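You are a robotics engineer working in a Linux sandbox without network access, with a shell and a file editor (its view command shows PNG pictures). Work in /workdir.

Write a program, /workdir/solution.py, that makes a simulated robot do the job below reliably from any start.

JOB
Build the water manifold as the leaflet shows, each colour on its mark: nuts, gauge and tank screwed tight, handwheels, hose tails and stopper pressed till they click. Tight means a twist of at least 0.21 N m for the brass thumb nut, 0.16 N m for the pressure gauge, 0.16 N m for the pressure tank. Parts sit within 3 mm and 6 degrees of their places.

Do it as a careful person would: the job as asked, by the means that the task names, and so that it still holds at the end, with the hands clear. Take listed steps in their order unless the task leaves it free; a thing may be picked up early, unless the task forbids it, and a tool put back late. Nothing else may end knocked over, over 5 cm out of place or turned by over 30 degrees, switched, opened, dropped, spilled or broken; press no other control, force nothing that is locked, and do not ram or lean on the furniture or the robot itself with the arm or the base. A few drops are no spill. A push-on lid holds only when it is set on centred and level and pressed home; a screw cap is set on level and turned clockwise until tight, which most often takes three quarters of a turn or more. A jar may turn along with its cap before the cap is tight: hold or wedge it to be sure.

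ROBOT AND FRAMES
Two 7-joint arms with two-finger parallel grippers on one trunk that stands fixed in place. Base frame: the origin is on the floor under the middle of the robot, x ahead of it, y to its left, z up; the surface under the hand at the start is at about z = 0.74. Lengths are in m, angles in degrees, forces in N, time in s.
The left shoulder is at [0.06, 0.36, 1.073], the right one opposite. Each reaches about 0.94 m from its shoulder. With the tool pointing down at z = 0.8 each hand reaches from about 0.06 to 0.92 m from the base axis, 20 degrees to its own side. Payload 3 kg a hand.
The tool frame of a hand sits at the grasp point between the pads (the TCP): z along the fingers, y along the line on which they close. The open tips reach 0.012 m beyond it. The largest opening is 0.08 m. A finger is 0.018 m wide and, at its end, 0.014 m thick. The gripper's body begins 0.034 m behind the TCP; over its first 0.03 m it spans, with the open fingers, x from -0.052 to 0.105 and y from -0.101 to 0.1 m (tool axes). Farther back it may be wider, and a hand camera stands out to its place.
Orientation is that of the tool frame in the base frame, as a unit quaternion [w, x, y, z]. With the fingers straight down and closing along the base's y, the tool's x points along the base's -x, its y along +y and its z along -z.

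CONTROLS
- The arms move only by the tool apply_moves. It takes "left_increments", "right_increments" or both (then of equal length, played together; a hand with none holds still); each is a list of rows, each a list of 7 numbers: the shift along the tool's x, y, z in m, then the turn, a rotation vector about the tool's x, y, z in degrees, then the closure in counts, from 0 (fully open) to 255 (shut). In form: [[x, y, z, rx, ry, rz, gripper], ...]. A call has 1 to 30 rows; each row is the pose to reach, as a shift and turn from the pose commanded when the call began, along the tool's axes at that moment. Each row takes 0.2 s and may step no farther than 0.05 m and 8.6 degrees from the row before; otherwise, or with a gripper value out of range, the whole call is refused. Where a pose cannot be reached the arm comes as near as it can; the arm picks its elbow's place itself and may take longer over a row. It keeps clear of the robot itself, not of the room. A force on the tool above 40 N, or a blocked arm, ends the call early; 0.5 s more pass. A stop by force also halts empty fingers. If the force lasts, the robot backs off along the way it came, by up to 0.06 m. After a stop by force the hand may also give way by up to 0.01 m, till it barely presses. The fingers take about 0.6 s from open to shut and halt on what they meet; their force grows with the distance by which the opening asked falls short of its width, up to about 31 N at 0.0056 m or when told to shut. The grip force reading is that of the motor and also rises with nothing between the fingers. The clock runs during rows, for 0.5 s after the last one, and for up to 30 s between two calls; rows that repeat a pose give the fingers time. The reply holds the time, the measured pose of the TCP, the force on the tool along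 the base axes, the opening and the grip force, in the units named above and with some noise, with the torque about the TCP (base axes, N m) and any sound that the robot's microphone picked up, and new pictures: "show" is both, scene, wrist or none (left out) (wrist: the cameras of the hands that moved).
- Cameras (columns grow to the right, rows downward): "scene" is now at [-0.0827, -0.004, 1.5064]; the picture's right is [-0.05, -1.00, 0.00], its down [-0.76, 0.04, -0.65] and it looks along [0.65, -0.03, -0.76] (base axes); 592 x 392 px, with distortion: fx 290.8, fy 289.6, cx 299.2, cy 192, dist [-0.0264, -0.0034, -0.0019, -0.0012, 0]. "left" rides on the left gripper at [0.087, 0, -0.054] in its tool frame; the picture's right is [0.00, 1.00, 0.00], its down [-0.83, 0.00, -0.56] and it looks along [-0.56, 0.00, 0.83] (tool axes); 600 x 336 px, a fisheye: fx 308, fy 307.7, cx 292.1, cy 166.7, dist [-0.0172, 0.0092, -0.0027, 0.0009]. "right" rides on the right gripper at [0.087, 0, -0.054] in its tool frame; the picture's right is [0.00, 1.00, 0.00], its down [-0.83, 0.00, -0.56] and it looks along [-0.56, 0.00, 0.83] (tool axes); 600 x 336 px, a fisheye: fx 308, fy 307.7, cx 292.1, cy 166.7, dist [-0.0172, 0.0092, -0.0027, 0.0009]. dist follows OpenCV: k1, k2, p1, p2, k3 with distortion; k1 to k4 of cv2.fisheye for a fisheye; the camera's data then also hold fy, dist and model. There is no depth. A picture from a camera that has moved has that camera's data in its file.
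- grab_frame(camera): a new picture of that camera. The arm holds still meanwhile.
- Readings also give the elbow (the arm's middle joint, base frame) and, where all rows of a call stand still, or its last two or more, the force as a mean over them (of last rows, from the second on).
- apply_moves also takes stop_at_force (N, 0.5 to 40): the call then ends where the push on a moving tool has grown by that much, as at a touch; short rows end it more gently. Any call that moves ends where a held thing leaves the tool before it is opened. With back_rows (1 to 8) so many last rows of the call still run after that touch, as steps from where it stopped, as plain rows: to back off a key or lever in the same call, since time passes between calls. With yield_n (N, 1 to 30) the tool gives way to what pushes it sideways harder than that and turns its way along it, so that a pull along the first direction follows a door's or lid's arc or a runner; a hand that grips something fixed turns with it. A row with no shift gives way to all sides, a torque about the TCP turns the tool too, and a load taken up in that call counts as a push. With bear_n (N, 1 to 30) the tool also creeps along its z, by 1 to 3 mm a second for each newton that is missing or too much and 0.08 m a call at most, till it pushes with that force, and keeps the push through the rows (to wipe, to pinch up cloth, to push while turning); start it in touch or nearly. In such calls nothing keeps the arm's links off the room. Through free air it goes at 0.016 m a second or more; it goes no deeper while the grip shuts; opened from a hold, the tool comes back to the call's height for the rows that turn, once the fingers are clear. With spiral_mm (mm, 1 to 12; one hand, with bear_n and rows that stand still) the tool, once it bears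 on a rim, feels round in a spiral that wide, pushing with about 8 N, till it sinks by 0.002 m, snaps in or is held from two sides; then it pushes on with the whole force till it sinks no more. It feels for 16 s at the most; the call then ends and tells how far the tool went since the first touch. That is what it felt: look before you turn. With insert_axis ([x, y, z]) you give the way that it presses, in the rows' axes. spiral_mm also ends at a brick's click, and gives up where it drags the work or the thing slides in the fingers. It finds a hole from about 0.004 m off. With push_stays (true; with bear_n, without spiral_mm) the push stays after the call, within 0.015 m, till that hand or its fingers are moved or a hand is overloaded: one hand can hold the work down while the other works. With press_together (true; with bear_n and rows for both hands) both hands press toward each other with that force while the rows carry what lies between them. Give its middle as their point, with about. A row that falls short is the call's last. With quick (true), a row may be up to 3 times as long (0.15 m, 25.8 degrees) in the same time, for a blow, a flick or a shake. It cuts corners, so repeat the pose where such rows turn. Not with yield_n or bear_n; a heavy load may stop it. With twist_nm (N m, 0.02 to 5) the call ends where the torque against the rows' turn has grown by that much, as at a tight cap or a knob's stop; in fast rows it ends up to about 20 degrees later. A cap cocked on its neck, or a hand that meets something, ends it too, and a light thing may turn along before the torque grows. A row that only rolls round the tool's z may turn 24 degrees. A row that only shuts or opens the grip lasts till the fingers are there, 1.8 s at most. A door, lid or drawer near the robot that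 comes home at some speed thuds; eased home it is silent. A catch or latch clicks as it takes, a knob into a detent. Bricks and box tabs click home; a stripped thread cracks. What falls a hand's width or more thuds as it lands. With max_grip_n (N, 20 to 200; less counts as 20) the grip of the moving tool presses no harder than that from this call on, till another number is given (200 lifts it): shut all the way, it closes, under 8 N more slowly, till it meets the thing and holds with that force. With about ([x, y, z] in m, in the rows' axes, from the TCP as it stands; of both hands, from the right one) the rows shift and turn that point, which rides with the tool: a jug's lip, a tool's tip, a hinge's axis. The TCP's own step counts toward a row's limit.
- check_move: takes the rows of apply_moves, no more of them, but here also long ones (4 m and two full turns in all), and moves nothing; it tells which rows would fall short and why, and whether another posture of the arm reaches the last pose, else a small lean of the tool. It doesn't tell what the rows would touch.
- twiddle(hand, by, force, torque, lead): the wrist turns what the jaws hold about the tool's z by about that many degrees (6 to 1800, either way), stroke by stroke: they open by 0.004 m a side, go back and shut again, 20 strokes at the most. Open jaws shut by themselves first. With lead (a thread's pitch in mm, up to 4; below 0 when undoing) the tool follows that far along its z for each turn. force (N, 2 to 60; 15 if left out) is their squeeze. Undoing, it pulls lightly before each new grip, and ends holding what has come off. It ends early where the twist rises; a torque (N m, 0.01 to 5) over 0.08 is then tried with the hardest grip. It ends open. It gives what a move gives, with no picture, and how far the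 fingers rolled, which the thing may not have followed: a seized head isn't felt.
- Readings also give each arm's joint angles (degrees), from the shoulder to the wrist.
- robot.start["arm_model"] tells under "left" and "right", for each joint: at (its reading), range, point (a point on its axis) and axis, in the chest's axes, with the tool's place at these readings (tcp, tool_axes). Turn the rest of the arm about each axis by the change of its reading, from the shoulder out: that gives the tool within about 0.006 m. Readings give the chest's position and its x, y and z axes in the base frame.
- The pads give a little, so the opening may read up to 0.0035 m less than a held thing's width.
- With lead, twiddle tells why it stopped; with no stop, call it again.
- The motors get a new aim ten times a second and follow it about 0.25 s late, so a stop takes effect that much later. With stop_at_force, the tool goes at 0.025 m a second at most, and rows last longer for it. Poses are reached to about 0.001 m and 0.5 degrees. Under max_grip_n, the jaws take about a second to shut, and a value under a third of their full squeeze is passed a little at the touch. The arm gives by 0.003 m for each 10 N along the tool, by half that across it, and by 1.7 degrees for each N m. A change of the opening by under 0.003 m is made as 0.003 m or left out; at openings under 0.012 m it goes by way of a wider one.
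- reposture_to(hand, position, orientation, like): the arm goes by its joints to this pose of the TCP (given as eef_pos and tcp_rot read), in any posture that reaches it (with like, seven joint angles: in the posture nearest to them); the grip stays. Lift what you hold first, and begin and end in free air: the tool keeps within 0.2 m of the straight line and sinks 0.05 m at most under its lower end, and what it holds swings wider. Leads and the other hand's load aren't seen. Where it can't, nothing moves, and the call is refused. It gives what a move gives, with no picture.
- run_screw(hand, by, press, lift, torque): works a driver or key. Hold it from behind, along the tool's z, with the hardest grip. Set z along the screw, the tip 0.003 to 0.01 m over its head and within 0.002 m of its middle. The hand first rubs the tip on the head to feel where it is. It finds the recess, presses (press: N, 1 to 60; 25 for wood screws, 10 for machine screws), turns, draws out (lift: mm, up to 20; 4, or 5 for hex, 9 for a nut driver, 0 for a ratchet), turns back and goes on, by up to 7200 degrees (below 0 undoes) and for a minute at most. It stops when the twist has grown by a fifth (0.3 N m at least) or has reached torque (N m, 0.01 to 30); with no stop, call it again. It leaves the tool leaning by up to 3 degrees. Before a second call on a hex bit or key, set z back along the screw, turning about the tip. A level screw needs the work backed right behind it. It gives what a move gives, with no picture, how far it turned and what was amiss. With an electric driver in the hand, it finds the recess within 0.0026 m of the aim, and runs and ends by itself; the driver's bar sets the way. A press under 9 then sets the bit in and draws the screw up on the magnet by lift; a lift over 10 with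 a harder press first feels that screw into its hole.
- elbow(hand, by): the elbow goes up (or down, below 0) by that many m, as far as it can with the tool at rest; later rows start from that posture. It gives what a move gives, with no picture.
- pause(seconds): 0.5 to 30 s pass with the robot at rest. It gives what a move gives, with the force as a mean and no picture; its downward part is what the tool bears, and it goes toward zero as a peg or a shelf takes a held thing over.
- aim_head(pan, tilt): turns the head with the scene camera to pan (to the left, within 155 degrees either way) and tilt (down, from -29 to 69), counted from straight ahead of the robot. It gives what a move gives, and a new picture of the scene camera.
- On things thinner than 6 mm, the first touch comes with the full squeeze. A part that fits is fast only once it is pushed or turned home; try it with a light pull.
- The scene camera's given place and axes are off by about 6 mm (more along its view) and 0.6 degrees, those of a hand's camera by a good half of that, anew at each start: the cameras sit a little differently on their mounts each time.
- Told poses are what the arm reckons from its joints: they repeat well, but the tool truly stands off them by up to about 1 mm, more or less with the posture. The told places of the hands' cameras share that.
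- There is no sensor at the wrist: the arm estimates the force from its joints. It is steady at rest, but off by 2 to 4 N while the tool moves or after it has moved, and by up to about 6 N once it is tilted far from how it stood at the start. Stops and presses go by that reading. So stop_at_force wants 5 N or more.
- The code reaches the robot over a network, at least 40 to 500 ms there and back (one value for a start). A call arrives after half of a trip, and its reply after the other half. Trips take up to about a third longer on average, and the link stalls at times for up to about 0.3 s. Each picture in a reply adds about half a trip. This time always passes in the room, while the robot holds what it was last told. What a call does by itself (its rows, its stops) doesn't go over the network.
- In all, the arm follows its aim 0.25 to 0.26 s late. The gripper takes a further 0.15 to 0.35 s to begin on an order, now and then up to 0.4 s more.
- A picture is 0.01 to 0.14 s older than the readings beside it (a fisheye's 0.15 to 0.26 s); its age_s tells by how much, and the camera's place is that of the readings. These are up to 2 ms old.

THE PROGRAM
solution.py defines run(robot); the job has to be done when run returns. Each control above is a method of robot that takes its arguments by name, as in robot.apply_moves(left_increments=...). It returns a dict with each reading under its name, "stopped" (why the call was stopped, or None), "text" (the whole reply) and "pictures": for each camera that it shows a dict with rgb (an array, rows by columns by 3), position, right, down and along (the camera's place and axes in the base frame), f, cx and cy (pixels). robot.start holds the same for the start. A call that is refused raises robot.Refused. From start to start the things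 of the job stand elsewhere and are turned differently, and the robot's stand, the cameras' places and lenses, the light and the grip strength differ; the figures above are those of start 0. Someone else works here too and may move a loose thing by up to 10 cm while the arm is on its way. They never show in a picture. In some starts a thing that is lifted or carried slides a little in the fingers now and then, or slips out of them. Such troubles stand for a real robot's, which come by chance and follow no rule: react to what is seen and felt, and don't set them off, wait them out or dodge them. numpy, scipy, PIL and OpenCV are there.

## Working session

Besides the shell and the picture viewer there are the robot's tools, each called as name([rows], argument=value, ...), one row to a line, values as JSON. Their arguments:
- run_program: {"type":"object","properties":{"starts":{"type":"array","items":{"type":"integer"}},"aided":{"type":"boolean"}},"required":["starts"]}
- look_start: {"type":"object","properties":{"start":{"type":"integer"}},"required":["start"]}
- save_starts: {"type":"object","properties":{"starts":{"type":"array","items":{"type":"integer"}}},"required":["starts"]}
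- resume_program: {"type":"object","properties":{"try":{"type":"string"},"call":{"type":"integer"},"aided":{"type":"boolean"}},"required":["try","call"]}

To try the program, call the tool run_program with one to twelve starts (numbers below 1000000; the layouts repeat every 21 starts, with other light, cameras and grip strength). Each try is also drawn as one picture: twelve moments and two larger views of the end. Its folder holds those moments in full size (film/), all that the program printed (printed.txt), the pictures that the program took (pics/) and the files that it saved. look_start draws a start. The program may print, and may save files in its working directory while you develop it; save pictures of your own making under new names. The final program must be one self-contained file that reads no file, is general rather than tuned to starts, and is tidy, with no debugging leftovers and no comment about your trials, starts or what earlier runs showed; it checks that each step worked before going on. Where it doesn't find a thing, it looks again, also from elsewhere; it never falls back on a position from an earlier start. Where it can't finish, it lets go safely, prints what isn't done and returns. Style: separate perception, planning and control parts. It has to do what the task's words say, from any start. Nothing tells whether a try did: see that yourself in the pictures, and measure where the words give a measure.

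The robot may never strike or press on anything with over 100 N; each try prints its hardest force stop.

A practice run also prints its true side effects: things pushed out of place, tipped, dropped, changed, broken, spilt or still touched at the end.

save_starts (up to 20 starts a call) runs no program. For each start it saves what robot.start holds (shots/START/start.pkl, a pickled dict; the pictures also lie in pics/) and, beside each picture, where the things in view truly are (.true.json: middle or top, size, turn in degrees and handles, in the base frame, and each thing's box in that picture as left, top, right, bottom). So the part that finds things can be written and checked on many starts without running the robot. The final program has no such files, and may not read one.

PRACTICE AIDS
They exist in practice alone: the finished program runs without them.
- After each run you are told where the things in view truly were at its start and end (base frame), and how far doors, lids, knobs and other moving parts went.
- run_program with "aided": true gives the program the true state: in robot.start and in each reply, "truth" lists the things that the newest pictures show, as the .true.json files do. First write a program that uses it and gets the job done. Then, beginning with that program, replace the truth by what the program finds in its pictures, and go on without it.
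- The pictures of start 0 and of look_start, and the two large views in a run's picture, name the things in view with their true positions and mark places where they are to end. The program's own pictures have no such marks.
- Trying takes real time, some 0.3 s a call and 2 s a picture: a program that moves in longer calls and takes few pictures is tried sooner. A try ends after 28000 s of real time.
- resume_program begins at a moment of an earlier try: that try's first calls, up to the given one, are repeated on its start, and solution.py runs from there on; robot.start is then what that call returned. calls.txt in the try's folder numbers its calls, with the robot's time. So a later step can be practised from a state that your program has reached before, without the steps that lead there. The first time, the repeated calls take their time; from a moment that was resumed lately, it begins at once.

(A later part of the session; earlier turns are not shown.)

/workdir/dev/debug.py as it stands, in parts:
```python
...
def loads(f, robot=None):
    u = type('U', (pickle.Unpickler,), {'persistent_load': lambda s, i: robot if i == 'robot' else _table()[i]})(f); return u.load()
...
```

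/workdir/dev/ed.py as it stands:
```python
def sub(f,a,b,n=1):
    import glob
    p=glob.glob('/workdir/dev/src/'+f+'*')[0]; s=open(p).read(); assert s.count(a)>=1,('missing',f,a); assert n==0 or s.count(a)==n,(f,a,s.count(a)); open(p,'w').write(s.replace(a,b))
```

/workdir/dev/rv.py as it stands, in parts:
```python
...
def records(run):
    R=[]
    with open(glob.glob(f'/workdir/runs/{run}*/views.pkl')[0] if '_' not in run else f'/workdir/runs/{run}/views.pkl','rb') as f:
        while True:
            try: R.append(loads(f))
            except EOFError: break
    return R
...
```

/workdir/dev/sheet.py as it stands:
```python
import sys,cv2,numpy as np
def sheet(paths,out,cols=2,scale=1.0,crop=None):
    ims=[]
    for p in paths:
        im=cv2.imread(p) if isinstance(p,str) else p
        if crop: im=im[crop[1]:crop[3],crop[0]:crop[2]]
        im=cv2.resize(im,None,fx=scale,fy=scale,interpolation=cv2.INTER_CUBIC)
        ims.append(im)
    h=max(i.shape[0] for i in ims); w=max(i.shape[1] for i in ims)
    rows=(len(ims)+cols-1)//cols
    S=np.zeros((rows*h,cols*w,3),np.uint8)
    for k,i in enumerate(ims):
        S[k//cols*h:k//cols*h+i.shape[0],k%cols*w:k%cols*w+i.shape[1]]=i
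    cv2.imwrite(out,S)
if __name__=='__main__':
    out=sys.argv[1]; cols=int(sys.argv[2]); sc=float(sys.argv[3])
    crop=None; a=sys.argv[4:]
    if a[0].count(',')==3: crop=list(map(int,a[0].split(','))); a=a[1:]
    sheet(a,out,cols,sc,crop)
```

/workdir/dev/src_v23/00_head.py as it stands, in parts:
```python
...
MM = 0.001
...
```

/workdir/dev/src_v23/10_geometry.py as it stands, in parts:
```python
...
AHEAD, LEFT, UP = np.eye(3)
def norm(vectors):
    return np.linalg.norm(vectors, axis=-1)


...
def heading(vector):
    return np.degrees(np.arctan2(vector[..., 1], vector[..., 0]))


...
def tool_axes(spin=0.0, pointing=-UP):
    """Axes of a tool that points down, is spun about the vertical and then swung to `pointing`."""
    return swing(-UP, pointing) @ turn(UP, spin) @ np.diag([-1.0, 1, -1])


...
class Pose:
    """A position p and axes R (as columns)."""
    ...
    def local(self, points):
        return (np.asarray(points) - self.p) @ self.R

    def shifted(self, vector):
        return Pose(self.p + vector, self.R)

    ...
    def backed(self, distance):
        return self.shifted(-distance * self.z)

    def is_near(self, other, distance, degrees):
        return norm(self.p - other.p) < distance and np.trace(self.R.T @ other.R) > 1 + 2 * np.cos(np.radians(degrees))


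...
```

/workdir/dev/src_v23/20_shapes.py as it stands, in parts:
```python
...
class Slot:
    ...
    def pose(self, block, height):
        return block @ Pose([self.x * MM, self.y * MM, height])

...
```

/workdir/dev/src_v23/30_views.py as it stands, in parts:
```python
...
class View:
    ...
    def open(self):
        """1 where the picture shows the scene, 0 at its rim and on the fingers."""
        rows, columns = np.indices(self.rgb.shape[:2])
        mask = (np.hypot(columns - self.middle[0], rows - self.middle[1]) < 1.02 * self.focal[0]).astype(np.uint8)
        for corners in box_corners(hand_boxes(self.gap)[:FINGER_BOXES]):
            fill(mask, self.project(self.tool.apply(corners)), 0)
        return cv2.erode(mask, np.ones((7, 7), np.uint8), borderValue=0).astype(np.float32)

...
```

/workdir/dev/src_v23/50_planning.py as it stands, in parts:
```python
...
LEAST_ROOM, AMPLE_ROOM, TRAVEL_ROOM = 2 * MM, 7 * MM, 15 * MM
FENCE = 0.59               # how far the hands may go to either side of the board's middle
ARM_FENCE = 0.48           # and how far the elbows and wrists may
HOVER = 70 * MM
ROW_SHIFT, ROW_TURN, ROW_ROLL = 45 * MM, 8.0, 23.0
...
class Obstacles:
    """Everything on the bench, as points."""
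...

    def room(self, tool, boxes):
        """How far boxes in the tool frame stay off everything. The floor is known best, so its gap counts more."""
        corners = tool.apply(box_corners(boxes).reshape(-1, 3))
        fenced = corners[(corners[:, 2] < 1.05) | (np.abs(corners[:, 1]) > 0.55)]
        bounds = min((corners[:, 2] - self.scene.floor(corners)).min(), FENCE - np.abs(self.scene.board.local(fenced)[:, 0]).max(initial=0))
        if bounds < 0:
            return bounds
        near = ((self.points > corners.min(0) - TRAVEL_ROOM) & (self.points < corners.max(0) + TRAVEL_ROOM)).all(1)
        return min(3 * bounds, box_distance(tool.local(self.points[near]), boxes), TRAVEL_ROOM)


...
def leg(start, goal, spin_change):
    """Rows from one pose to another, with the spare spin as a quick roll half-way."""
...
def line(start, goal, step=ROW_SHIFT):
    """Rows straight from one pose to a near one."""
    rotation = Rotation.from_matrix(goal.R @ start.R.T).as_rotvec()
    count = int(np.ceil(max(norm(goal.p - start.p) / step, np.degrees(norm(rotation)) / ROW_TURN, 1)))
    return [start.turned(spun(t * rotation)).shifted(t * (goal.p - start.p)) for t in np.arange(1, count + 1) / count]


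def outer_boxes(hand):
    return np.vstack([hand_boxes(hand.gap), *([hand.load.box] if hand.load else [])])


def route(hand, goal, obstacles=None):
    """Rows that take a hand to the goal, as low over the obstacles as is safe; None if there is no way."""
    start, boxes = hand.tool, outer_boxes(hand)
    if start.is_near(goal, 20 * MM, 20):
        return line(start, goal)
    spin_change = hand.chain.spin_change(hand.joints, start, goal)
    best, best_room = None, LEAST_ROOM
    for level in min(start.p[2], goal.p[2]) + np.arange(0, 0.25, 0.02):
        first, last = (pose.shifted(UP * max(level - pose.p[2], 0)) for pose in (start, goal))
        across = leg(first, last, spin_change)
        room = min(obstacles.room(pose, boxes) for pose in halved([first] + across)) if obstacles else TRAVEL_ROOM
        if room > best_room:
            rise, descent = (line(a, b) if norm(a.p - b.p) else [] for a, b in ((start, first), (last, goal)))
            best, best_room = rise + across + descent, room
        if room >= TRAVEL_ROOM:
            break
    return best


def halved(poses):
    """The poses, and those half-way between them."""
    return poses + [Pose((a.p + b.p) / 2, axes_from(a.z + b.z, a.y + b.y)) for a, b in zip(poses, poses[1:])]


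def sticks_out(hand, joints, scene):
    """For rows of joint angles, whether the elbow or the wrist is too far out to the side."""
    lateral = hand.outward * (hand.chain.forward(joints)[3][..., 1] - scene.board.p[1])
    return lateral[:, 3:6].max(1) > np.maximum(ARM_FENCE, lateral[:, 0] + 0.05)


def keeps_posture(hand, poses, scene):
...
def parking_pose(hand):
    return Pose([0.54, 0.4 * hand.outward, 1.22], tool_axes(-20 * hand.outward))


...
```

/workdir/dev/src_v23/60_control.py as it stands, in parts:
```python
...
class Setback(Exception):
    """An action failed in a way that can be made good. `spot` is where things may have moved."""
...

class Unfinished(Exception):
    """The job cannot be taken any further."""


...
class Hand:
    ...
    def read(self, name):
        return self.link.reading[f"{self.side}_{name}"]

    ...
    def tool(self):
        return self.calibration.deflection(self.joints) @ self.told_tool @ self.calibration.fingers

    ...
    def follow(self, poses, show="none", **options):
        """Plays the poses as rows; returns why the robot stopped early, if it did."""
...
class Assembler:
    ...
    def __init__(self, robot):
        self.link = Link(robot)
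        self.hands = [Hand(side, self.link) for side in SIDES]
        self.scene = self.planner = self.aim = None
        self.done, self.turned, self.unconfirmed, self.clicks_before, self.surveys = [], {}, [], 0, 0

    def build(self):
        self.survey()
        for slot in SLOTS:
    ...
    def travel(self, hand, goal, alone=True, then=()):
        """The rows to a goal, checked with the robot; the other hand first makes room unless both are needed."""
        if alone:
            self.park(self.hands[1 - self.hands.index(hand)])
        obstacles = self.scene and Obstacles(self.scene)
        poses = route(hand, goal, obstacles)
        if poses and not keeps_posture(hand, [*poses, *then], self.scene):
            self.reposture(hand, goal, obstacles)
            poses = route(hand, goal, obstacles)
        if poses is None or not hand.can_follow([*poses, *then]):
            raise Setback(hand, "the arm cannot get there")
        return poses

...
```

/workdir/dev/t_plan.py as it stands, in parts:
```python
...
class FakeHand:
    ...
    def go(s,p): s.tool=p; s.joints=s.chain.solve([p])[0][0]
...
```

View /workdir/runs/023_start28/film.png

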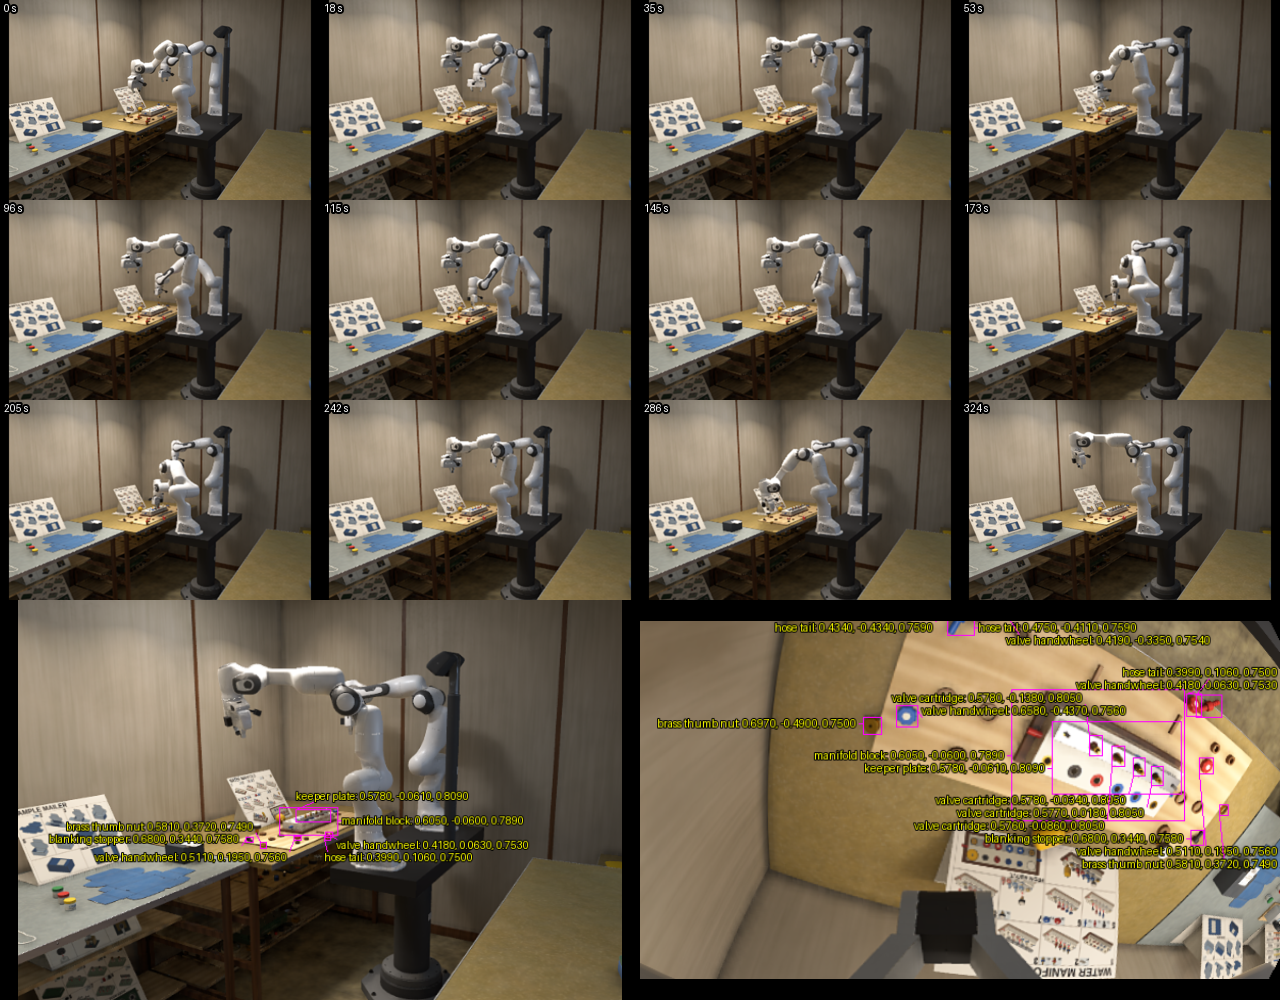

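```bash
cd /workdir; cat dev/lib.py | head -60; cat dev/t_plan.py; cat dev/build.py
```

```text
import glob,pickle,time,sys,os
VERBOSE=[False]
def say(*a):
    if VERBOSE[0]: print(*a)
def keep(*a,**k): pass
for f in sorted(glob.glob('/workdir/dev/src/*.py')): exec(compile(open(f).read(),f,'exec'))
sys.path.insert(0,'/workdir')
from sheet import sheet
STARTS=(0,1,3,4,5,6,7,9,10,13,15,16)
def told(r,s): return Pose(r[s+'_eef_pos'],Rotation.from_quat(r[s+'_tcp_rot'],scalar_first=True).as_matrix())
def mkview(r,s): return View(r['pictures'][s],s,np.radians(r[s+'_joint angles']),told(r,s),r[s+'_finger_gap'])
def dataset(st,run='006'):
    L=pickle.load(open(f'/workdir/runs/{run}_start{st}/log.pkl','rb'))
    return L,[mkview(r,s) for r in L[1:] for s in r.get('pictures',{})]
def draw(view,bodies,gain=1.0,scale=1,colour=(0,255,0)):
    im=cv2.resize(np.clip(view.rgb[:,:,::-1]*float(gain),0,255).astype(np.uint8),None,fx=scale,fy=scale,interpolation=cv2.INTER_CUBIC)
    for b in bodies:
        if view.pose.local(b.centre)[2]<0.02: continue
        for u,v in (view.project(outline(b,view.pose.p,spacing=0.0015)[0])+0.5)*scale-0.5:
            if 0<=u<im.shape[1]-1 and 0<=v<im.shape[0]-1: im[int(round(v)),int(round(u))]=colour
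    return im
COL=np.array([[0,0,255],[255,0,0],[0,255,255],[0,0,0],[255,255,255],[0,0,0],[80,130,190],[40,110,60],[0,0,0]],float)
def classes(odds):
    p=(odds+1)/2; p[...,GREY]=0; p[...,HOLE]=0; p[...,WOOD]*=1-p[...,BLACK]; p[...,BENCH]*=1-p[...,BLACK]
    return np.clip(p@COL*(np.abs(odds).sum(-1,keepdims=True)>0)+128*(np.abs(odds).sum(-1,keepdims=True)==0),0,255).astype(np.uint8)
def calset(st):
    L,V=dataset(st); P,x=pickle.load(open(f'/workdir/dev/cal{st}.pkl','rb'))
    for v,(p,R) in zip(V,P): v.tool=Pose(p,R)@v.told.inverse()@v.told_tool; v.pose=Pose(p,R)
    B=flat_pose(x[12:15],np.degrees(x[15])); pts=B.apply([[x*MM,0.003,0] for x in range(-140,141,10)])
    for side in SIDES:
        W=np.median(np.vstack([sample(v.rgb,v.project(pts[None]))[0][v.shows(pts)] for v in V if v.side==side and v.steepness(B.p)<50]),0)
        for v in V:
            if v.side==side: v.white=W
    return L,V,B
np.set_printoptions(precision=2,suppress=True,linewidth=200)
def chains(S):
    chest=Pose(S['chest position'],np.transpose(S['chest axes'])); return {k:Chain(S['arm_model'][k],chest) for k in SIDES}
def calset(st,run='006'):
    L,V=dataset(st,run); C={k:Calibration(c) for k,c in chains(L[0]).items()}
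    f=f'/workdir/dev/cache_{run}_{st}.pkl'
    if not os.path.exists(f):
        pose=find_block([V[0],V[9]]); B=calibrate(C,[v for v in V if norm(v.pose.p-pose.p)<0.36],pose).body.pose
        pickle.dump(({k:(c.errors,c.white) for k,c in C.items()},B.p,B.R),open(f,'wb'))
    d,p,R=pickle.load(open(f,'rb'))
    for k in SIDES: C[k].errors,C[k].white=d[k]
    for v in V: v.calibrate(C[v.side])
    return L,V,Pose(p,R),C
TN={'cartridge':'cartridge','tail':'tail','handwheel':'handwheel','stopper':'stopper','nut':'nut','plate':'plate'}
def versus(b,T):
    k=b.kind.name.split()[-1]; c=[t for t in T if k in t['name']]
    if not c: return 'c=%s tilt %.0f yaw %.0f'%(b.centre,b.tilt,heading(b.pose.z))
    t=min(c,key=lambda t:norm(b.centre-t['centre']))
    return 'd=%s tilt %.0f/%d yaw %.0f/%d'%(((b.centre-t['centre'])*1000).round(1),b.tilt,t['tilt'],heading(b.pose.z),t['yaw'])
def crop(view,bodies,centre,half=45,scale=4,gain=None):
    u,v=view.project(centre); g=gain or 210/view.white.mean()
    im=draw(view,bodies,g,scale); P=np.zeros((im.shape[0]+4*half*scale,im.shape[1]+4*half*scale,3),np.uint8); P[2*half*scale:-2*half*scale,2*half*scale:-2*half*scale]=im
    u,v=int((np.clip(u,0,599)+half)*scale),int((np.clip(v,0,335)+half)*scale); return P[v:v+2*half*scale,u:u+2*half*scale].copy()
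def ccrop(view,centre,half=45,scale=4):
    u,v=view.project(centre); im=cv2.copyMakeBorder(classes(view.odds),2*half,2*half,2*half,2*half,0); u,v=int(np.clip(u,0,599)+half),int(np.clip(v,0,335)+half)
    return cv2.resize(im[v:v+2*half,u:u+2*half],None,fx=scale,fy=scale,interpolation=cv2.INTER_NEAREST)
exec(open('/workdir/dev/lib.py').read())
class FakeHand:
    def __init__(s,side,chain):
        s.side,s.chain,s.load,s.gap=side,chain,None,0.08; s.outward=1 if side=='left' else -1
        s.camera=Pose([0.087,0,-0.054],axes_from([-0.5627,0,0.8267],[-0.8267,0,-0.5627])); s.park()
    def go(s,p): s.tool=p; s.joints=s.chain.solve([p])[0][0]
    def park(s): s.go(parking_pose(s))
def desc(a): return '%s (%.2f %.2f %.3f) spin %.0f tilt %.0f open %.0f cost %.0f'%(a.hand.side[0].upper(),*a.tool.p,spin_of(a.tool.R),slant_of(a.tool),a.opening*1000,a.cost)
def simulate(S,H,verbose=True):
    P=Planner(S,H); stats=dict(ho=0,relay=0,fail=[],rows=0)
    def travel(h,goal):
        r=route(h,goal,Obstacles(S))
        if r is None: print('      NO ROUTE',h.side,h.tool.p,goal.p,Obstacles(S).room(h.tool,hand_boxes(h.gap)),Obstacles(S).room(goal,hand_boxes(h.gap))); stats['fail'].append('route')
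        else:
            stats['rows']+=len(r)
            for a,b in zip([h.tool]+r,r):
                ang=np.degrees(Rotation.from_matrix(a.R.T@b.R).magnitude()); d=norm(a.p-b.p)
                assert d<0.0495 and (ang<8.55 or (ang<23.9 and d<1e-9 and angle_between(a.z,b.z)<1e-2)),(ang,d)
            assert r[-1].is_near(goal,1e-6,0.01)
            if not h.chain.solve(r)[1].all(): J,ok=h.chain.solve(r); print('      path leaves the reach',h.side,h.tool.p,goal.p,ok.astype(int),np.degrees(J[~ok][len(J[~ok])//2]).round())
        h.go(goal)
    for slot in SLOTS:
        P.start_afresh(); log=[]; t0=time.time(); odd=False
        for it in range(12):
            h=next((h for h in H if h.load),None)
            if h is None:
                a=P.fetch(slot.kind)
                if a is None:
                    t1=time.time(); n=next(filter(None,(P.nudge(b) for b in S.loose if b.kind is slot.kind)),None); odd=True
                    if not n: log.append('NO GRIP'); break
                    log.append('PUSH %.0fs '%(time.time()-t1)+desc(n[0])+' by %s yaw %.0f>%.0f'%((n[1].tool.p-n[0].tool.p)*1000,heading(n[0].body.pose.z),heading(n[1].body.pose.z))); S.loose.remove(n[0].body); S.loose.append(n[1].body); continue
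                log.append('pick %s t%.0f slant %.0f '%('' if a.body.kind is slot.kind else a.body.kind.name,a.body.tilt,angle_between(a.load.pose.z,-UP))+desc(a))
                a.hand.gap=a.opening; travel(a.hand,a.tool.backed(HOVER)); S.loose.remove(a.body); a.hand.load=a.load; a.hand.gap=a.load.width; a.hand.go(a.tool.shifted(0.025*UP)); P.other(a.hand).park()
                odd|=slant_of(a.tool)>20 or a.opening-a.load.width<0.012
            elif h.load.kind is slot.kind and (a:=P.seating(h,h.load)):
                log.append('seat '+desc(a)); travel(h,a.tool.shifted(UP*(slot.kind.touch-slot.kind.entered+0.015))); h.load=None; S.filled.append(slot); h.go(a.tool.backed(0.05)); odd|=slant_of(a.tool)>8
                k=slot.kind
                if k.clicks or k.turns:
                    o=P.over(slot,k.seated+k.length+FINGER_REACH,0) if k.clicks else P.over(slot,k.seated+k.grips[0][0]*MM+0.002,k.grips[0][1]*MM+0.01)
                    if o is None: log.append('NO FASTEN'); odd=True
                break
            elif h.load.kind is slot.kind and (m:=P.hand_over(h,h.load)):
                log.append('over '+desc(m[0])+' > '+desc(m[1])); travel(h,m[0].tool); travel(m[1].hand,m[1].tool.backed(0.05)); h.load=None; h.park(); m[1].hand.load=m[1].load; m[1].hand.go(m[1].tool); m[1].hand.gap=m[1].load.width; stats['ho']+=1
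            else:
                a=P.resting_place(h,h.load); odd=True
                if a is None: log.append('NO REST'); break
                log.append('rest t%.0f '%a.body.tilt+desc(a)); travel(h,a.tool.shifted(0.02*UP)); h.load=None; S.loose.append(a.body); h.go(a.tool.backed(HOVER)); stats['relay']+=1
        if slot not in S.filled:
            stats['fail'].append(slot.kind.name); S.filled.append(slot); odd=True
            for h in H: h.load=None
            w=[b for b in S.loose if b.kind is slot.kind]
            if w and 'NO GRIP' in log: print('   ',[(b.centre,b.tilt,heading(b.pose.z)) for b in w]); S.loose.remove(w[0])
        if verbose or odd: print('  %-16s %.1fs'%(slot.kind.name,time.time()-t0),' | '.join(log))
    return stats
if __name__=='__main__':
    for st in map(int,sys.argv[2:]) if sys.argv[2:] else STARTS:
        S=load_scene(st); C=chains(pickle.load(open(f'/workdir/shots/{st}/start.pkl','rb'))); H=[FakeHand(k,C[k]) for k in SIDES]
        print('==',st); t=time.time(); print('  ',simulate(S,H,sys.argv[1]=='v'),'%.0fs'%(time.time()-t))
"""build.py dev [resume=path] [stop=name] [extra=file] | release"""
import sys,glob,re
opts=dict(a.split('=') for a in sys.argv[2:])
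src=''.join(open(f).read() for f in sorted(glob.glob('/workdir/dev/src/*.py')))
if sys.argv[1]=='release':
    src='\n'.join(l for l in src.split('\n') if not l.endswith('#DBG'))
else:
    src+=open('/workdir/dev/debug.py').read()+'RESUME, STOP_AT, MAXSET = %r, %r, %s\n'%(opts.get('resume'),opts.get('stop'),opts.get('maxset',99))
    if 'resume' in opts: src=src.replace('    assembler = Assembler(robot)\n','    assembler = None\n')
    if 'extra' in opts: src+=open(opts['extra']).read()
compile(src,'solution.py','exec'); open(opts.get('out','/workdir/solution.py'),'w').write(src); print(len(src.split('\n')),'lines')
```

```bash
cd /workdir; export OMP_NUM_THREADS=1; cp -r dev/src dev/src_v24pre; cat > /tmp/e.py <<'EOF'
exec(open('/workdir/dev/ed.py').read())
s=open('/workdir/dev/src/50_planning.py').read()
a=s.index('def route('); b=s.index('def halved(')
s=s[:a]+'''def route(hand, goal, obstacles=None):
    """Rows that take a hand to the goal, if need be by way of the middle of the bench; None if there is no way."""
    if hand.tool.is_near(goal, 20 * MM, 20):
        return line(hand.tool, goal)
    spin_change = hand.chain.spin_change(hand.joints, hand.tool, goal)
    if not obstacles:
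        return leg(hand.tool, goal, spin_change)
    return next(filter(None, (lowest_route(hand, goal, spin_change, obstacles, lane) for lane in (np.inf, MIDDLE_LANE))), None)


def lowest_route(hand, goal, spin_change, obstacles, lane):
    """Rows that cross over to the goal within this distance of the board's middle, as low as is safe."""
    start, boxes, board = hand.tool, outer_boxes(hand), obstacles.scene.board
    best, best_room = None, LEAST_ROOM
    for level in min(start.p[2], goal.p[2]) + np.arange(0, 0.25, 0.02):
        first, last = (pose.shifted(UP * max(level - pose.p[2], 0)) for pose in (start, goal))
        entry, way_out = (pose.shifted((np.clip(x, -lane, lane) - x) * board.x) for pose in (first, last) for x in board.local([pose.p])[:, 0])
        rise, inward, outward, descent = (line(a, b) if norm(a.p - b.p) else []
                                          for a, b in ((start, first), (first, entry), (way_out, last), (last, goal)))
        across = leg(entry, way_out, spin_change)
        room = min(*(obstacles.room(pose, boxes) for pose in halved([entry] + across)),
                   *(obstacles.room(pose, boxes, np.inf) for pose in halved([first] + inward) + halved([way_out] + outward)))
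        if room > best_room:
            best, best_room = rise + inward + across + outward + descent, room
        if room >= TRAVEL_ROOM:
            break
    return best


'''+s[b:]
open('/workdir/dev/src/50_planning.py','w').write(s)
sub('50','''    def room(self, tool, boxes):''','''    def room(self, tool, boxes, fence=FENCE):''')
sub('50','''.min(), FENCE - np.abs(''','''.min(), fence - np.abs(''')
sub('50','''HOVER = 70 * MM''','''MIDDLE_LANE = 0.33         # within this distance a hand can turn as it likes
HOVER = 70 * MM''')
sub('60','''class Unfinished(Exception):''','''class OutOfReach(Setback):
    """The arm has no way to a pose, and has stayed in free air."""


class Unfinished(Exception):''')
sub('60','''raise Setback(hand, "the arm cannot get there")''','''raise OutOfReach(hand, "the arm cannot get there")''')
sub('60','''        self.aim = None
        try:
            hand.follow(''','''        self.aim = None
        if isinstance(setback, OutOfReach):
            return
        try:
            hand.follow(''')
EOF
python3 /tmp/e.py; cat > /tmp/t.py <<'EOF'
exec(open('/workdir/dev/rv.py').read().split("if __name__")[0])
import re,json
class R: 
    def apply_moves(s): pass
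job,n=loads(open('/workdir/runs/023_start28/ckpt_148.pkl','rb'),R())
S=job.scene; print(S.board.p, heading(S.board.x))
exec(open('/workdir/dev/t_plan.py').read().split("exec(open('/workdir/dev/lib.py').read())")[1].split("if __name__")[0])
h=FakeHand('left',job.hands[0].chain); h.gap=0.045
r=records('023_start28')[-1]; h.go(r['tools']['left']); print(h.tool.p)
S.hands=[]
O=Obstacles(S)
goal=Pose(h.tool.p+[0.002,0,0],tool_axes(106,h.tool.z))
for g in (goal,parking_pose(h)):
    for b in (0,0.2,0.5):
        h.go(r['tools']['left'].backed(b))
        t=time.time(); w=route(h,g,O); print(b, w and len(w), w and np.array([p.p for p in w])[:,1].round(2), time.time()-t)
EOF
python3 /tmp/t.py
```

```text
[ 0.59 -0.06  0.75] -89.94588491400319
[0.58 0.39 0.83]
0 10 [0.35 0.31 0.27 0.27 0.27 0.27 0.27 0.31 0.35 0.39] 0.18882179260253906
0.2 14 [0.4  0.36 0.32 0.27 0.27 0.27 0.27 0.27 0.27 0.27 0.27 0.31 0.35 0.39] 0.11422371864318848
0.5 21 [0.49 0.44 0.4  0.36 0.32 0.27 0.27 0.27 0.27 0.27 0.27 0.27 0.27 0.27 0.27 0.27 0.27 0.27 0.31 0.35 0.39] 0.13991880416870117
0 18 [0.35 0.31 0.27 0.27 0.27 0.27 0.27 0.27 0.27 0.27 0.27 0.27 0.27 0.27 0.27 0.31 0.36 0.4 ] 0.3908078670501709
0.2 16 [0.4  0.36 0.32 0.27 0.27 0.27 0.27 0.27 0.27 0.27 0.27 0.27 0.27 0.31 0.36 0.4 ] 0.2798426151275635
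0.5 17 [0.49 0.44 0.4  0.36 0.32 0.27 0.27 0.27 0.27 0.27 0.27 0.27 0.27 0.27 0.31 0.36 0.4 ] 0.14778804779052734
```

```bash
cd /workdir; python3 dev/build.py dev maxset=10
```

```text
2382 lines
```

run_program(starts=[49,55,56,57,79,61], aided=true)

```text
start 49: the program ran to its end; ended at 1207 s after 583 calls; force stops 0; side effects: none; picture: runs/024_start49/film.png
truly, at the start (base frame, m): manifold block middle [0.605, -0.06, 0.789], turned -90.0 degrees; valve cartridge middle [0.508, -0.519, 0.756], turned -40.0 degrees; valve cartridge middle [0.769, -0.415, 0.77], turned -76.0 degrees; valve cartridge middle [0.427, 0.35, 0.779], turned -131.0 degrees; valve cartridge middle [0.591, 0.243, 0.779], turned 118.0 degrees; keeper plate middle [0.475, -0.06, 0.759], turned -90.0 degrees; valve handwheel middle [0.658, -0.437, 0.756], turned -74.0 degrees; hose tail middle [0.475, -0.411, 0.759], turned -99.0 degrees; valve handwheel middle [0.419, -0.335, 0.754], turned 172.0 degrees; hose tail middle [0.434, -0.434, 0.759], turned -108.0 degrees; valve handwheel middle [0.418, 0.063, 0.753], turned -50.0 degrees; hose tail middle [0.399, 0.106, 0.75], turned -134.0 degrees; valve handwheel middle [0.511, 0.195, 0.756], turned 14.0 degrees; blanking stopper middle [0.68, 0.344, 0.758], turned 111.0 degrees; brass thumb nut middle [0.581, 0.372, 0.75], turned -149.0 degrees; brass thumb nut middle [0.697, -0.49, 0.75], turned -99.0 degrees
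truly, at the end (base frame, m): manifold block middle [0.604, -0.065, 0.789], turned -90.0 degrees; valve cartridge middle [0.576, -0.039, 0.805], turned 65.0 degrees; valve cartridge middle [0.575, -0.09, 0.805], turned 75.0 degrees; keeper plate middle [0.575, -0.064, 0.809], turned -90.0 degrees; valve handwheel middle [0.576, 0.013, 0.835], turned -2.0 degrees; hose tail middle [0.636, 0.013, 0.806], turned -163.0 degrees; valve handwheel middle [0.576, -0.039, 0.835], turned 60.0 degrees; hose tail middle [0.636, -0.039, 0.806], turned -142.0 degrees; valve handwheel middle [0.576, -0.143, 0.835], turned 65.0 degrees; hose tail middle [0.636, -0.091, 0.806], turned 47.0 degrees; valve handwheel middle [0.575, -0.09, 0.835], turned -10.0 degrees; blanking stopper middle [0.635, -0.143, 0.794], turned 124.0 degrees; brass thumb nut middle [0.576, 0.069, 0.82], turned 162.0 degrees; brass thumb nut middle [0.575, -0.199, 0.82], turned -76.0 degrees; pressure gauge middle [0.636, 0.069, 0.812], turned 93.0 degrees; pressure tank middle [0.635, -0.199, 0.843], turned -30.0 degrees
The manifold is built.

start 55: the program ran to its end; ended at 1157 s after 538 calls; force stops 0; side effects: none; picture: runs/024_start55/film.png
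truly, at the start (base frame, m): manifold block middle [0.597, -0.152, 0.789], turned 80.0 degrees; valve cartridge middle [0.464, -0.57, 0.779], turned 163.0 degrees; valve cartridge middle [0.552, -0.444, 0.779], turned -165.0 degrees; valve cartridge middle [0.404, 0.111, 0.779], turned -147.0 degrees; valve cartridge middle [0.688, 0.276, 0.77], turned 85.0 degrees; keeper plate middle [0.425, -0.16, 0.759], turned -90.0 degrees; valve handwheel middle [0.557, -0.535, 0.756], turned 66.0 degrees; hose tail middle [0.523, -0.489, 0.759], turned -174.0 degrees; valve handwheel middle [0.397, -0.359, 0.756], turned 140.0 degrees; hose tail middle [0.381, -0.547, 0.759], turned -112.0 degrees; valve handwheel middle [0.361, -0.002, 0.751], turned -23.0 degrees; hose tail middle [0.487, 0.239, 0.76], turned -33.0 degrees; valve handwheel middle [0.411, 0.237, 0.756], turned -111.0 degrees; blanking stopper middle [0.71, 0.196, 0.754], turned 31.0 degrees; brass thumb nut middle [0.617, 0.159, 0.757], turned 106.0 degrees; brass thumb nut middle [0.61, -0.562, 0.757], turned -168.0 degrees
truly, at the end (base frame, m): manifold block middle [0.591, -0.148, 0.789], turned 80.0 degrees; valve cartridge middle [0.614, -0.178, 0.805], turned -151.0 degrees; valve cartridge middle [0.606, -0.23, 0.805], turned -155.0 degrees; valve cartridge middle [0.623, -0.127, 0.805], turned -123.0 degrees; keeper plate middle [0.619, -0.153, 0.809], turned -100.0 degrees; valve handwheel middle [0.606, -0.23, 0.835], turned 86.0 degrees; hose tail middle [0.555, -0.168, 0.806], turned 179.0 degrees; valve handwheel middle [0.614, -0.178, 0.835], turned -170.0 degrees; hose tail middle [0.546, -0.219, 0.806], turned 173.0 degrees; valve handwheel middle [0.632, -0.076, 0.835], turned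 72.0 degrees; hose tail middle [0.564, -0.116, 0.806], turned -100.0 degrees; valve handwheel middle [0.623, -0.127, 0.835], turned -122.0 degrees; blanking stopper middle [0.573, -0.065, 0.794], turned 115.0 degrees; brass thumb nut middle [0.642, -0.021, 0.82], turned 85.0 degrees; brass thumb nut middle [0.595, -0.285, 0.82], turned 94.0 degrees; pressure gauge middle [0.536, -0.274, 0.812], turned 174.0 degrees
The manifold is built.

start 56: the program ran to its end; ended at 1242 s after 601 calls; force stops 0; side effects: none; picture: runs/024_start56/film.png
truly, at the start (base frame, m): manifold block middle [0.455, -0.01, 0.789], turned -90.0 degrees; valve cartridge middle [0.403, -0.447, 0.77], turned 165.0 degrees; valve cartridge middle [0.278, -0.419, 0.779], turned -98.0 degrees; valve cartridge middle [0.66, 0.379, 0.755], turned 89.0 degrees; valve cartridge middle [0.486, 0.368, 0.779], turned 26.0 degrees; keeper plate middle [0.325, -0.01, 0.759], turned -90.0 degrees; valve handwheel middle [0.413, -0.364, 0.756], turned 87.0 degrees; hose tail middle [0.321, -0.209, 0.759], turned -128.0 degrees; valve handwheel middle [0.616, -0.415, 0.752], turned 19.0 degrees; hose tail middle [0.479, -0.404, 0.76], turned 82.0 degrees; valve handwheel middle [0.33, 0.265, 0.756], turned -64.0 degrees; hose tail middle [0.308, 0.191, 0.76], turned -88.0 degrees; valve handwheel middle [0.358, 0.387, 0.756], turned 160.0 degrees; blanking stopper middle [0.535, 0.447, 0.749], turned -10.0 degrees; brass thumb nut middle [0.55, 0.392, 0.757], turned 32.0 degrees; brass thumb nut middle [0.564, -0.327, 0.757], turned -123.0 degrees
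truly, at the end (base frame, m): manifold block middle [0.453, -0.012, 0.789], turned -90.0 degrees; valve cartridge middle [0.425, 0.067, 0.805], turned -111.0 degrees; valve cartridge middle [0.425, 0.014, 0.805], turned 104.0 degrees; valve cartridge middle [0.426, -0.037, 0.805], turned -4.0 degrees; keeper plate middle [0.425, -0.012, 0.809], turned -90.0 degrees; valve handwheel middle [0.425, 0.067, 0.835], turned 127.0 degrees; hose tail middle [0.485, 0.066, 0.806], turned -140.0 degrees; valve handwheel middle [0.425, 0.014, 0.835], turned -176.0 degrees; hose tail middle [0.485, 0.014, 0.806], turned 7.0 degrees; valve handwheel middle [0.426, -0.09, 0.835], turned 179.0 degrees; hose tail middle [0.486, -0.038, 0.806], turned -162.0 degrees; valve handwheel middle [0.426, -0.037, 0.835], turned 111.0 degrees; blanking stopper middle [0.486, -0.09, 0.794], turned 172.0 degrees; brass thumb nut middle [0.425, 0.122, 0.82], turned -51.0 degrees; brass thumb nut middle [0.426, -0.146, 0.82], turned -116.0 degrees; pressure gauge middle [0.485, 0.122, 0.812], turned -29.0 degrees
The manifold is built.

start 57: the program ran to its end; ended at 1501 s after 645 calls; force stops 0; side effects: none; picture: runs/024_start57/film.png
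truly, at the start (base frame, m): manifold block middle [0.507, -0.154, 0.789], turned -89.0 degrees; valve cartridge middle [0.386, -0.343, 0.779], turned 96.0 degrees; valve cartridge middle [0.543, -0.467, 0.779], turned 82.0 degrees; valve cartridge middle [0.413, 0.244, 0.779], turned -84.0 degrees; valve cartridge middle [0.407, 0.11, 0.779], turned -8.0 degrees; keeper plate middle [0.377, -0.156, 0.759], turned -89.0 degrees; valve handwheel middle [0.352, -0.537, 0.756], turned -4.0 degrees; hose tail middle [0.472, -0.536, 0.759], turned 110.0 degrees; valve handwheel middle [0.544, -0.532, 0.756], turned 116.0 degrees; hose tail middle [0.793, -0.498, 0.751], turned -177.0 degrees; valve handwheel middle [0.319, -0.078, 0.753], turned -129.0 degrees; hose tail middle [0.37, 0.254, 0.76], turned -52.0 degrees; valve handwheel middle [0.525, 0.246, 0.756], turned -73.0 degrees; blanking stopper middle [0.609, 0.25, 0.758], turned 56.0 degrees; brass thumb nut middle [0.464, 0.091, 0.757], turned -40.0 degrees; brass thumb nut middle [0.314, -0.37, 0.748], turned 142.0 degrees
truly, at the end (base frame, m): manifold block middle [0.51, -0.151, 0.789], turned -89.0 degrees; valve cartridge middle [0.481, -0.074, 0.805], turned 122.0 degrees; keeper plate middle [0.483, -0.151, 0.809], turned -89.0 degrees; valve handwheel middle [0.482, -0.125, 0.835], turned 43.0 degrees; hose tail middle [0.542, -0.125, 0.806], turned -179.0 degrees; valve handwheel middle [0.481, -0.074, 0.835], turned -133.0 degrees; hose tail middle [0.541, -0.073, 0.806], turned 154.0 degrees; valve handwheel middle [0.483, -0.229, 0.835], turned 82.0 degrees; hose tail middle [0.542, -0.177, 0.806], turned 137.0 degrees; valve handwheel middle [0.482, -0.177, 0.835], turned -92.0 degrees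; blanking stopper middle [0.543, -0.229, 0.794], turned 152.0 degrees; brass thumb nut middle [0.48, -0.018, 0.82], turned -176.0 degrees; brass thumb nut middle [0.484, -0.286, 0.82], turned 67.0 degrees; pressure gauge middle [0.54, -0.017, 0.812], turned 80.0 degrees; pressure tank middle [0.544, -0.285, 0.843], turned -92.0 degrees; label middle [0.608, 0.585, 0.815], turned -90.0 degrees
The manifold is built.

start 79: the program ran to its end; ended at 1354 s after 629 calls; force stops 0; side effects: none; picture: runs/024_start79/film.png
truly, at the start (base frame, m): manifold block middle [0.442, -0.024, 0.789], turned -90.0 degrees; valve cartridge middle [0.577, -0.494, 0.756], turned -88.0 degrees; valve cartridge middle [0.29, -0.219, 0.779], turned -32.0 degrees; valve cartridge middle [0.651, 0.317, 0.755], turned 85.0 degrees; valve cartridge middle [0.55, 0.374, 0.779], turned -15.0 degrees; keeper plate middle [0.312, -0.024, 0.759], turned -90.0 degrees; valve handwheel middle [0.502, -0.451, 0.753], turned 141.0 degrees; hose tail middle [0.483, -0.291, 0.759], turned -15.0 degrees; valve handwheel middle [0.461, -0.242, 0.756], turned -21.0 degrees; hose tail middle [0.464, -0.392, 0.759], turned -91.0 degrees; valve handwheel middle [0.328, 0.183, 0.756], turned 167.0 degrees; hose tail middle [0.272, 0.165, 0.76], turned -141.0 degrees; valve handwheel middle [0.336, 0.278, 0.756], turned -164.0 degrees; blanking stopper middle [0.277, 0.362, 0.758], turned -90.0 degrees; brass thumb nut middle [0.478, 0.352, 0.757], turned 100.0 degrees; brass thumb nut middle [0.311, -0.412, 0.757], turned -158.0 degrees
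truly, at the end (base frame, m): manifold block middle [0.439, -0.026, 0.789], turned -89.0 degrees; valve cartridge middle [0.41, -0.001, 0.805], turned 16.0 degrees; valve cartridge middle [0.41, 0.051, 0.805], turned -112.0 degrees; valve cartridge middle [0.411, -0.053, 0.805], turned -68.0 degrees; keeper plate middle [0.411, -0.026, 0.809], turned -89.0 degrees; valve handwheel middle [0.41, -0.001, 0.835], turned -9.0 degrees; hose tail middle [0.47, 0.052, 0.806], turned -149.0 degrees; valve handwheel middle [0.41, 0.051, 0.835], turned 6.0 degrees; hose tail middle [0.47, 0.0, 0.806], turned -152.0 degrees; valve handwheel middle [0.411, -0.053, 0.835], turned -177.0 degrees; hose tail middle [0.471, -0.052, 0.806], turned 180.0 degrees; valve handwheel middle [0.413, -0.105, 0.835], turned 112.0 degrees; blanking stopper middle [0.472, -0.104, 0.794], turned -151.0 degrees; brass thumb nut middle [0.409, 0.107, 0.82], turned -10.0 degrees; brass thumb nut middle [0.413, -0.161, 0.82], turned -173.0 degrees; pressure gauge middle [0.469, 0.108, 0.812], turned 28.0 degrees
The manifold is built.

start 61: the program ran to its end; ended at 1299 s after 573 calls; force stops 0; side effects: none; picture: runs/024_start61/film.png
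truly, at the start (base frame, m): manifold block middle [0.497, -0.087, 0.789], turned -90.0 degrees; valve cartridge middle [0.515, -0.5, 0.779], turned 49.0 degrees; valve cartridge middle [0.526, -0.312, 0.779], turned -49.0 degrees; valve cartridge middle [0.41, 0.145, 0.779], turned 33.0 degrees; valve cartridge middle [0.476, 0.311, 0.779], turned 171.0 degrees; keeper plate middle [0.367, -0.086, 0.759], turned -90.0 degrees; valve handwheel middle [0.327, -0.274, 0.756], turned -62.0 degrees; hose tail middle [0.325, -0.141, 0.759], turned 19.0 degrees; valve handwheel middle [0.467, -0.305, 0.756], turned -85.0 degrees; hose tail middle [0.57, -0.473, 0.759], turned 95.0 degrees; valve handwheel middle [0.438, 0.243, 0.756], turned 41.0 degrees; hose tail middle [0.373, 0.199, 0.759], turned -130.0 degrees; valve handwheel middle [0.311, 0.094, 0.753], turned 102.0 degrees; blanking stopper middle [0.501, 0.204, 0.758], turned 94.0 degrees; brass thumb nut middle [0.331, 0.313, 0.757], turned 48.0 degrees; brass thumb nut middle [0.621, -0.473, 0.757], turned 133.0 degrees
truly, at the end (base frame, m): manifold block middle [0.491, -0.086, 0.789], turned -91.0 degrees; valve cartridge middle [0.465, -0.06, 0.805], turned 119.0 degrees; valve cartridge middle [0.465, -0.008, 0.805], turned -18.0 degrees; valve cartridge middle [0.463, -0.112, 0.805], turned 18.0 degrees; keeper plate middle [0.464, -0.085, 0.809], turned -91.0 degrees; valve handwheel middle [0.465, -0.06, 0.835], turned -40.0 degrees; hose tail middle [0.525, -0.009, 0.806], turned 160.0 degrees; valve handwheel middle [0.465, -0.008, 0.835], turned -75.0 degrees; hose tail middle [0.524, -0.061, 0.806], turned -169.0 degrees; valve handwheel middle [0.463, -0.112, 0.835], turned -9.0 degrees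; hose tail middle [0.523, -0.113, 0.806], turned -176.0 degrees; valve handwheel middle [0.463, -0.164, 0.835], turned -120.0 degrees; blanking stopper middle [0.522, -0.165, 0.794], turned 129.0 degrees; brass thumb nut middle [0.461, -0.22, 0.82], turned -131.0 degrees; brass thumb nut middle [0.466, 0.048, 0.82], turned 127.0 degrees; pressure gauge middle [0.526, 0.047, 0.812], turned -165.0 degrees
The manifold is built.
```

```bash
cd /workdir; for s in 49 55 56 57 79 61; do echo "== $s"; grep -E "SETBACK|REFUSED|spiral|thud|crack" runs/024_start$s/log.txt | cut -c1-220; done; cat runs/024_start49/printed.txt
```

```text
== 49
 301   635    > apply_moves {'bear_n': 12, 'spiral_mm': 4} stopped in row 2 (left hand): it sank and bears again, or is held from two sides; the commanded pose is now the measured one ['the left tool went since the first
 374   777    > apply_moves {'bear_n': 12, 'spiral_mm': 4} stopped in row 2 (right hand): it sank and bears again, or is held from two sides; the commanded pose is now the measured one ['the right tool went since the fir
 399   820    > apply_moves {'bear_n': 12, 'spiral_mm': 4} stopped in row 2 (right hand): it sank and bears again, or is held from two sides; the commanded pose is now the measured one ['the right tool went since the fir
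 538  1100 SETBACK the arm did not get to its pose
== 55
 199   390    > apply_moves {'bear_n': 12, 'spiral_mm': 4} stopped in row 2 (left hand): it sank and bears again, or is held from two sides; the commanded pose is now the measured one ['the left tool went since the first
 308   660 SETBACK the fingers missed the red hose tail
== 56
 239   507 SETBACK the blue hose tail does not show where it was
 312   656    > apply_moves {'bear_n': 12, 'spiral_mm': 4} stopped in row 2 (left hand): it sank and bears again, or is held from two sides; the commanded pose is now the measured one ['the left tool went since the first
 383   811    > apply_moves {'bear_n': 12, 'spiral_mm': 4}  ['the right tool went since the first touch: [-0.0028, 0.0033, -0.0002]']
 406   851    > apply_moves {'bear_n': 12, 'spiral_mm': 4} stopped in row 2 (right hand): it sank and bears again, or is held from two sides; the commanded pose is now the measured one ['the right tool went since the fir
 423   882 SETBACK the blue handwheel slipped out of the hand
 469   959    > apply_moves {'bear_n': 12, 'spiral_mm': 4} stopped in row 2 (left hand): it sank and bears again, or is held from two sides; the commanded pose is now the measured one ['the left tool went since the first
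 501  1010    > apply_moves {'bear_n': 12, 'spiral_mm': 4} stopped in row 2 (left hand): it sank and bears again, or is held from two sides; the commanded pose is now the measured one ['the left tool went since the first
== 57
 143   270    > apply_moves {'bear_n': 12, 'spiral_mm': 4} stopped in row 2 (left hand): it sank and bears again, or is held from two sides; the commanded pose is now the measured one ['the left tool went since the first
 440   970    > apply_moves {'bear_n': 12, 'spiral_mm': 4} stopped in row 2 (right hand): it sank and bears again, or is held from two sides; the commanded pose is now the measured one ['the right tool went since the fir
 540  1212    > apply_moves {'bear_n': 12, 'spiral_mm': 4}  ['the right tool went since the first touch: [-0.0008, 0.0006, -0.0007]']
 553  1247    > apply_moves {'bear_n': 12, 'spiral_mm': 4}  ['the right tool went since the first touch: [-0.0028, -0.0017, -0.0004]']
 566  1283    > apply_moves {'bear_n': 12, 'spiral_mm': 4}  ['the right tool went since the first touch: [-0.0027, 0.0001, -0.0005]']
 568  1285 SETBACK the pressure tank did not go in
 581  1319    > apply_moves {'bear_n': 12, 'spiral_mm': 4}  ['the right tool went since the first touch: [-0.0016, 0.0016, -0.0005]']
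 594  1356    > apply_moves {'bear_n': 12, 'spiral_mm': 4}  ['the right tool went since the first touch: [-0.002, -0.0017, -0.0006]']
 606  1390    > apply_moves {'bear_n': 12, 'spiral_mm': 4}  ['the right tool went since the first touch: [-0.0033, 0.0003, -0.0004]']
 608  1393 SETBACK the pressure tank did not go in
 622  1422    > apply_moves {'bear_n': 12, 'spiral_mm': 4} stopped in row 2 (right hand): it sank and bears again, or is held from two sides; the commanded pose is now the measured one ['the right tool went since the fir
== 79
  57   111 SETBACK the arm did not get to its pose
 187   355    > apply_moves {'bear_n': 12, 'spiral_mm': 4} stopped in row 2 (left hand): it sank and bears again, or is held from two sides; the commanded pose is now the measured one ['the left tool went since the first
 236   494    > apply_moves {'bear_n': 12, 'spiral_mm': 4} stopped in row 2 (right hand): it sank and bears again, or is held from two sides; the commanded pose is now the measured one ['the right tool went since the fir
 415   897    > apply_moves {'bear_n': 12, 'spiral_mm': 4} stopped in row 2 (right hand): it sank and bears again, or is held from two sides; the commanded pose is now the measured one ['the right tool went since the fir
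 449   965    > apply_moves {'bear_n': 12, 'spiral_mm': 4} stopped in row 2 (right hand): it sank and bears again, or is held from two sides; the commanded pose is now the measured one ['the right tool went since the fir
 474  1015    > apply_moves {'bear_n': 12, 'spiral_mm': 4} stopped in row 2 (left hand): it sank and bears again, or is held from two sides; the commanded pose is now the measured one ['the left tool went since the first
 580  1238 SETBACK the thread of the pressure tank did not catch
 592  1260 SETBACK the thread of the pressure tank did not catch
== 61
 177   382 SETBACK the thumb nut does not show where it was
 455  1016    > apply_moves {'bear_n': 12, 'spiral_mm': 4} stopped in row 2 (left hand): it sank and bears again, or is held from two sides; the commanded pose is now the measured one ['the left tool went since the first
 512  1152 SETBACK the pressure tank slipped out of the hand
The manifold is built.
```

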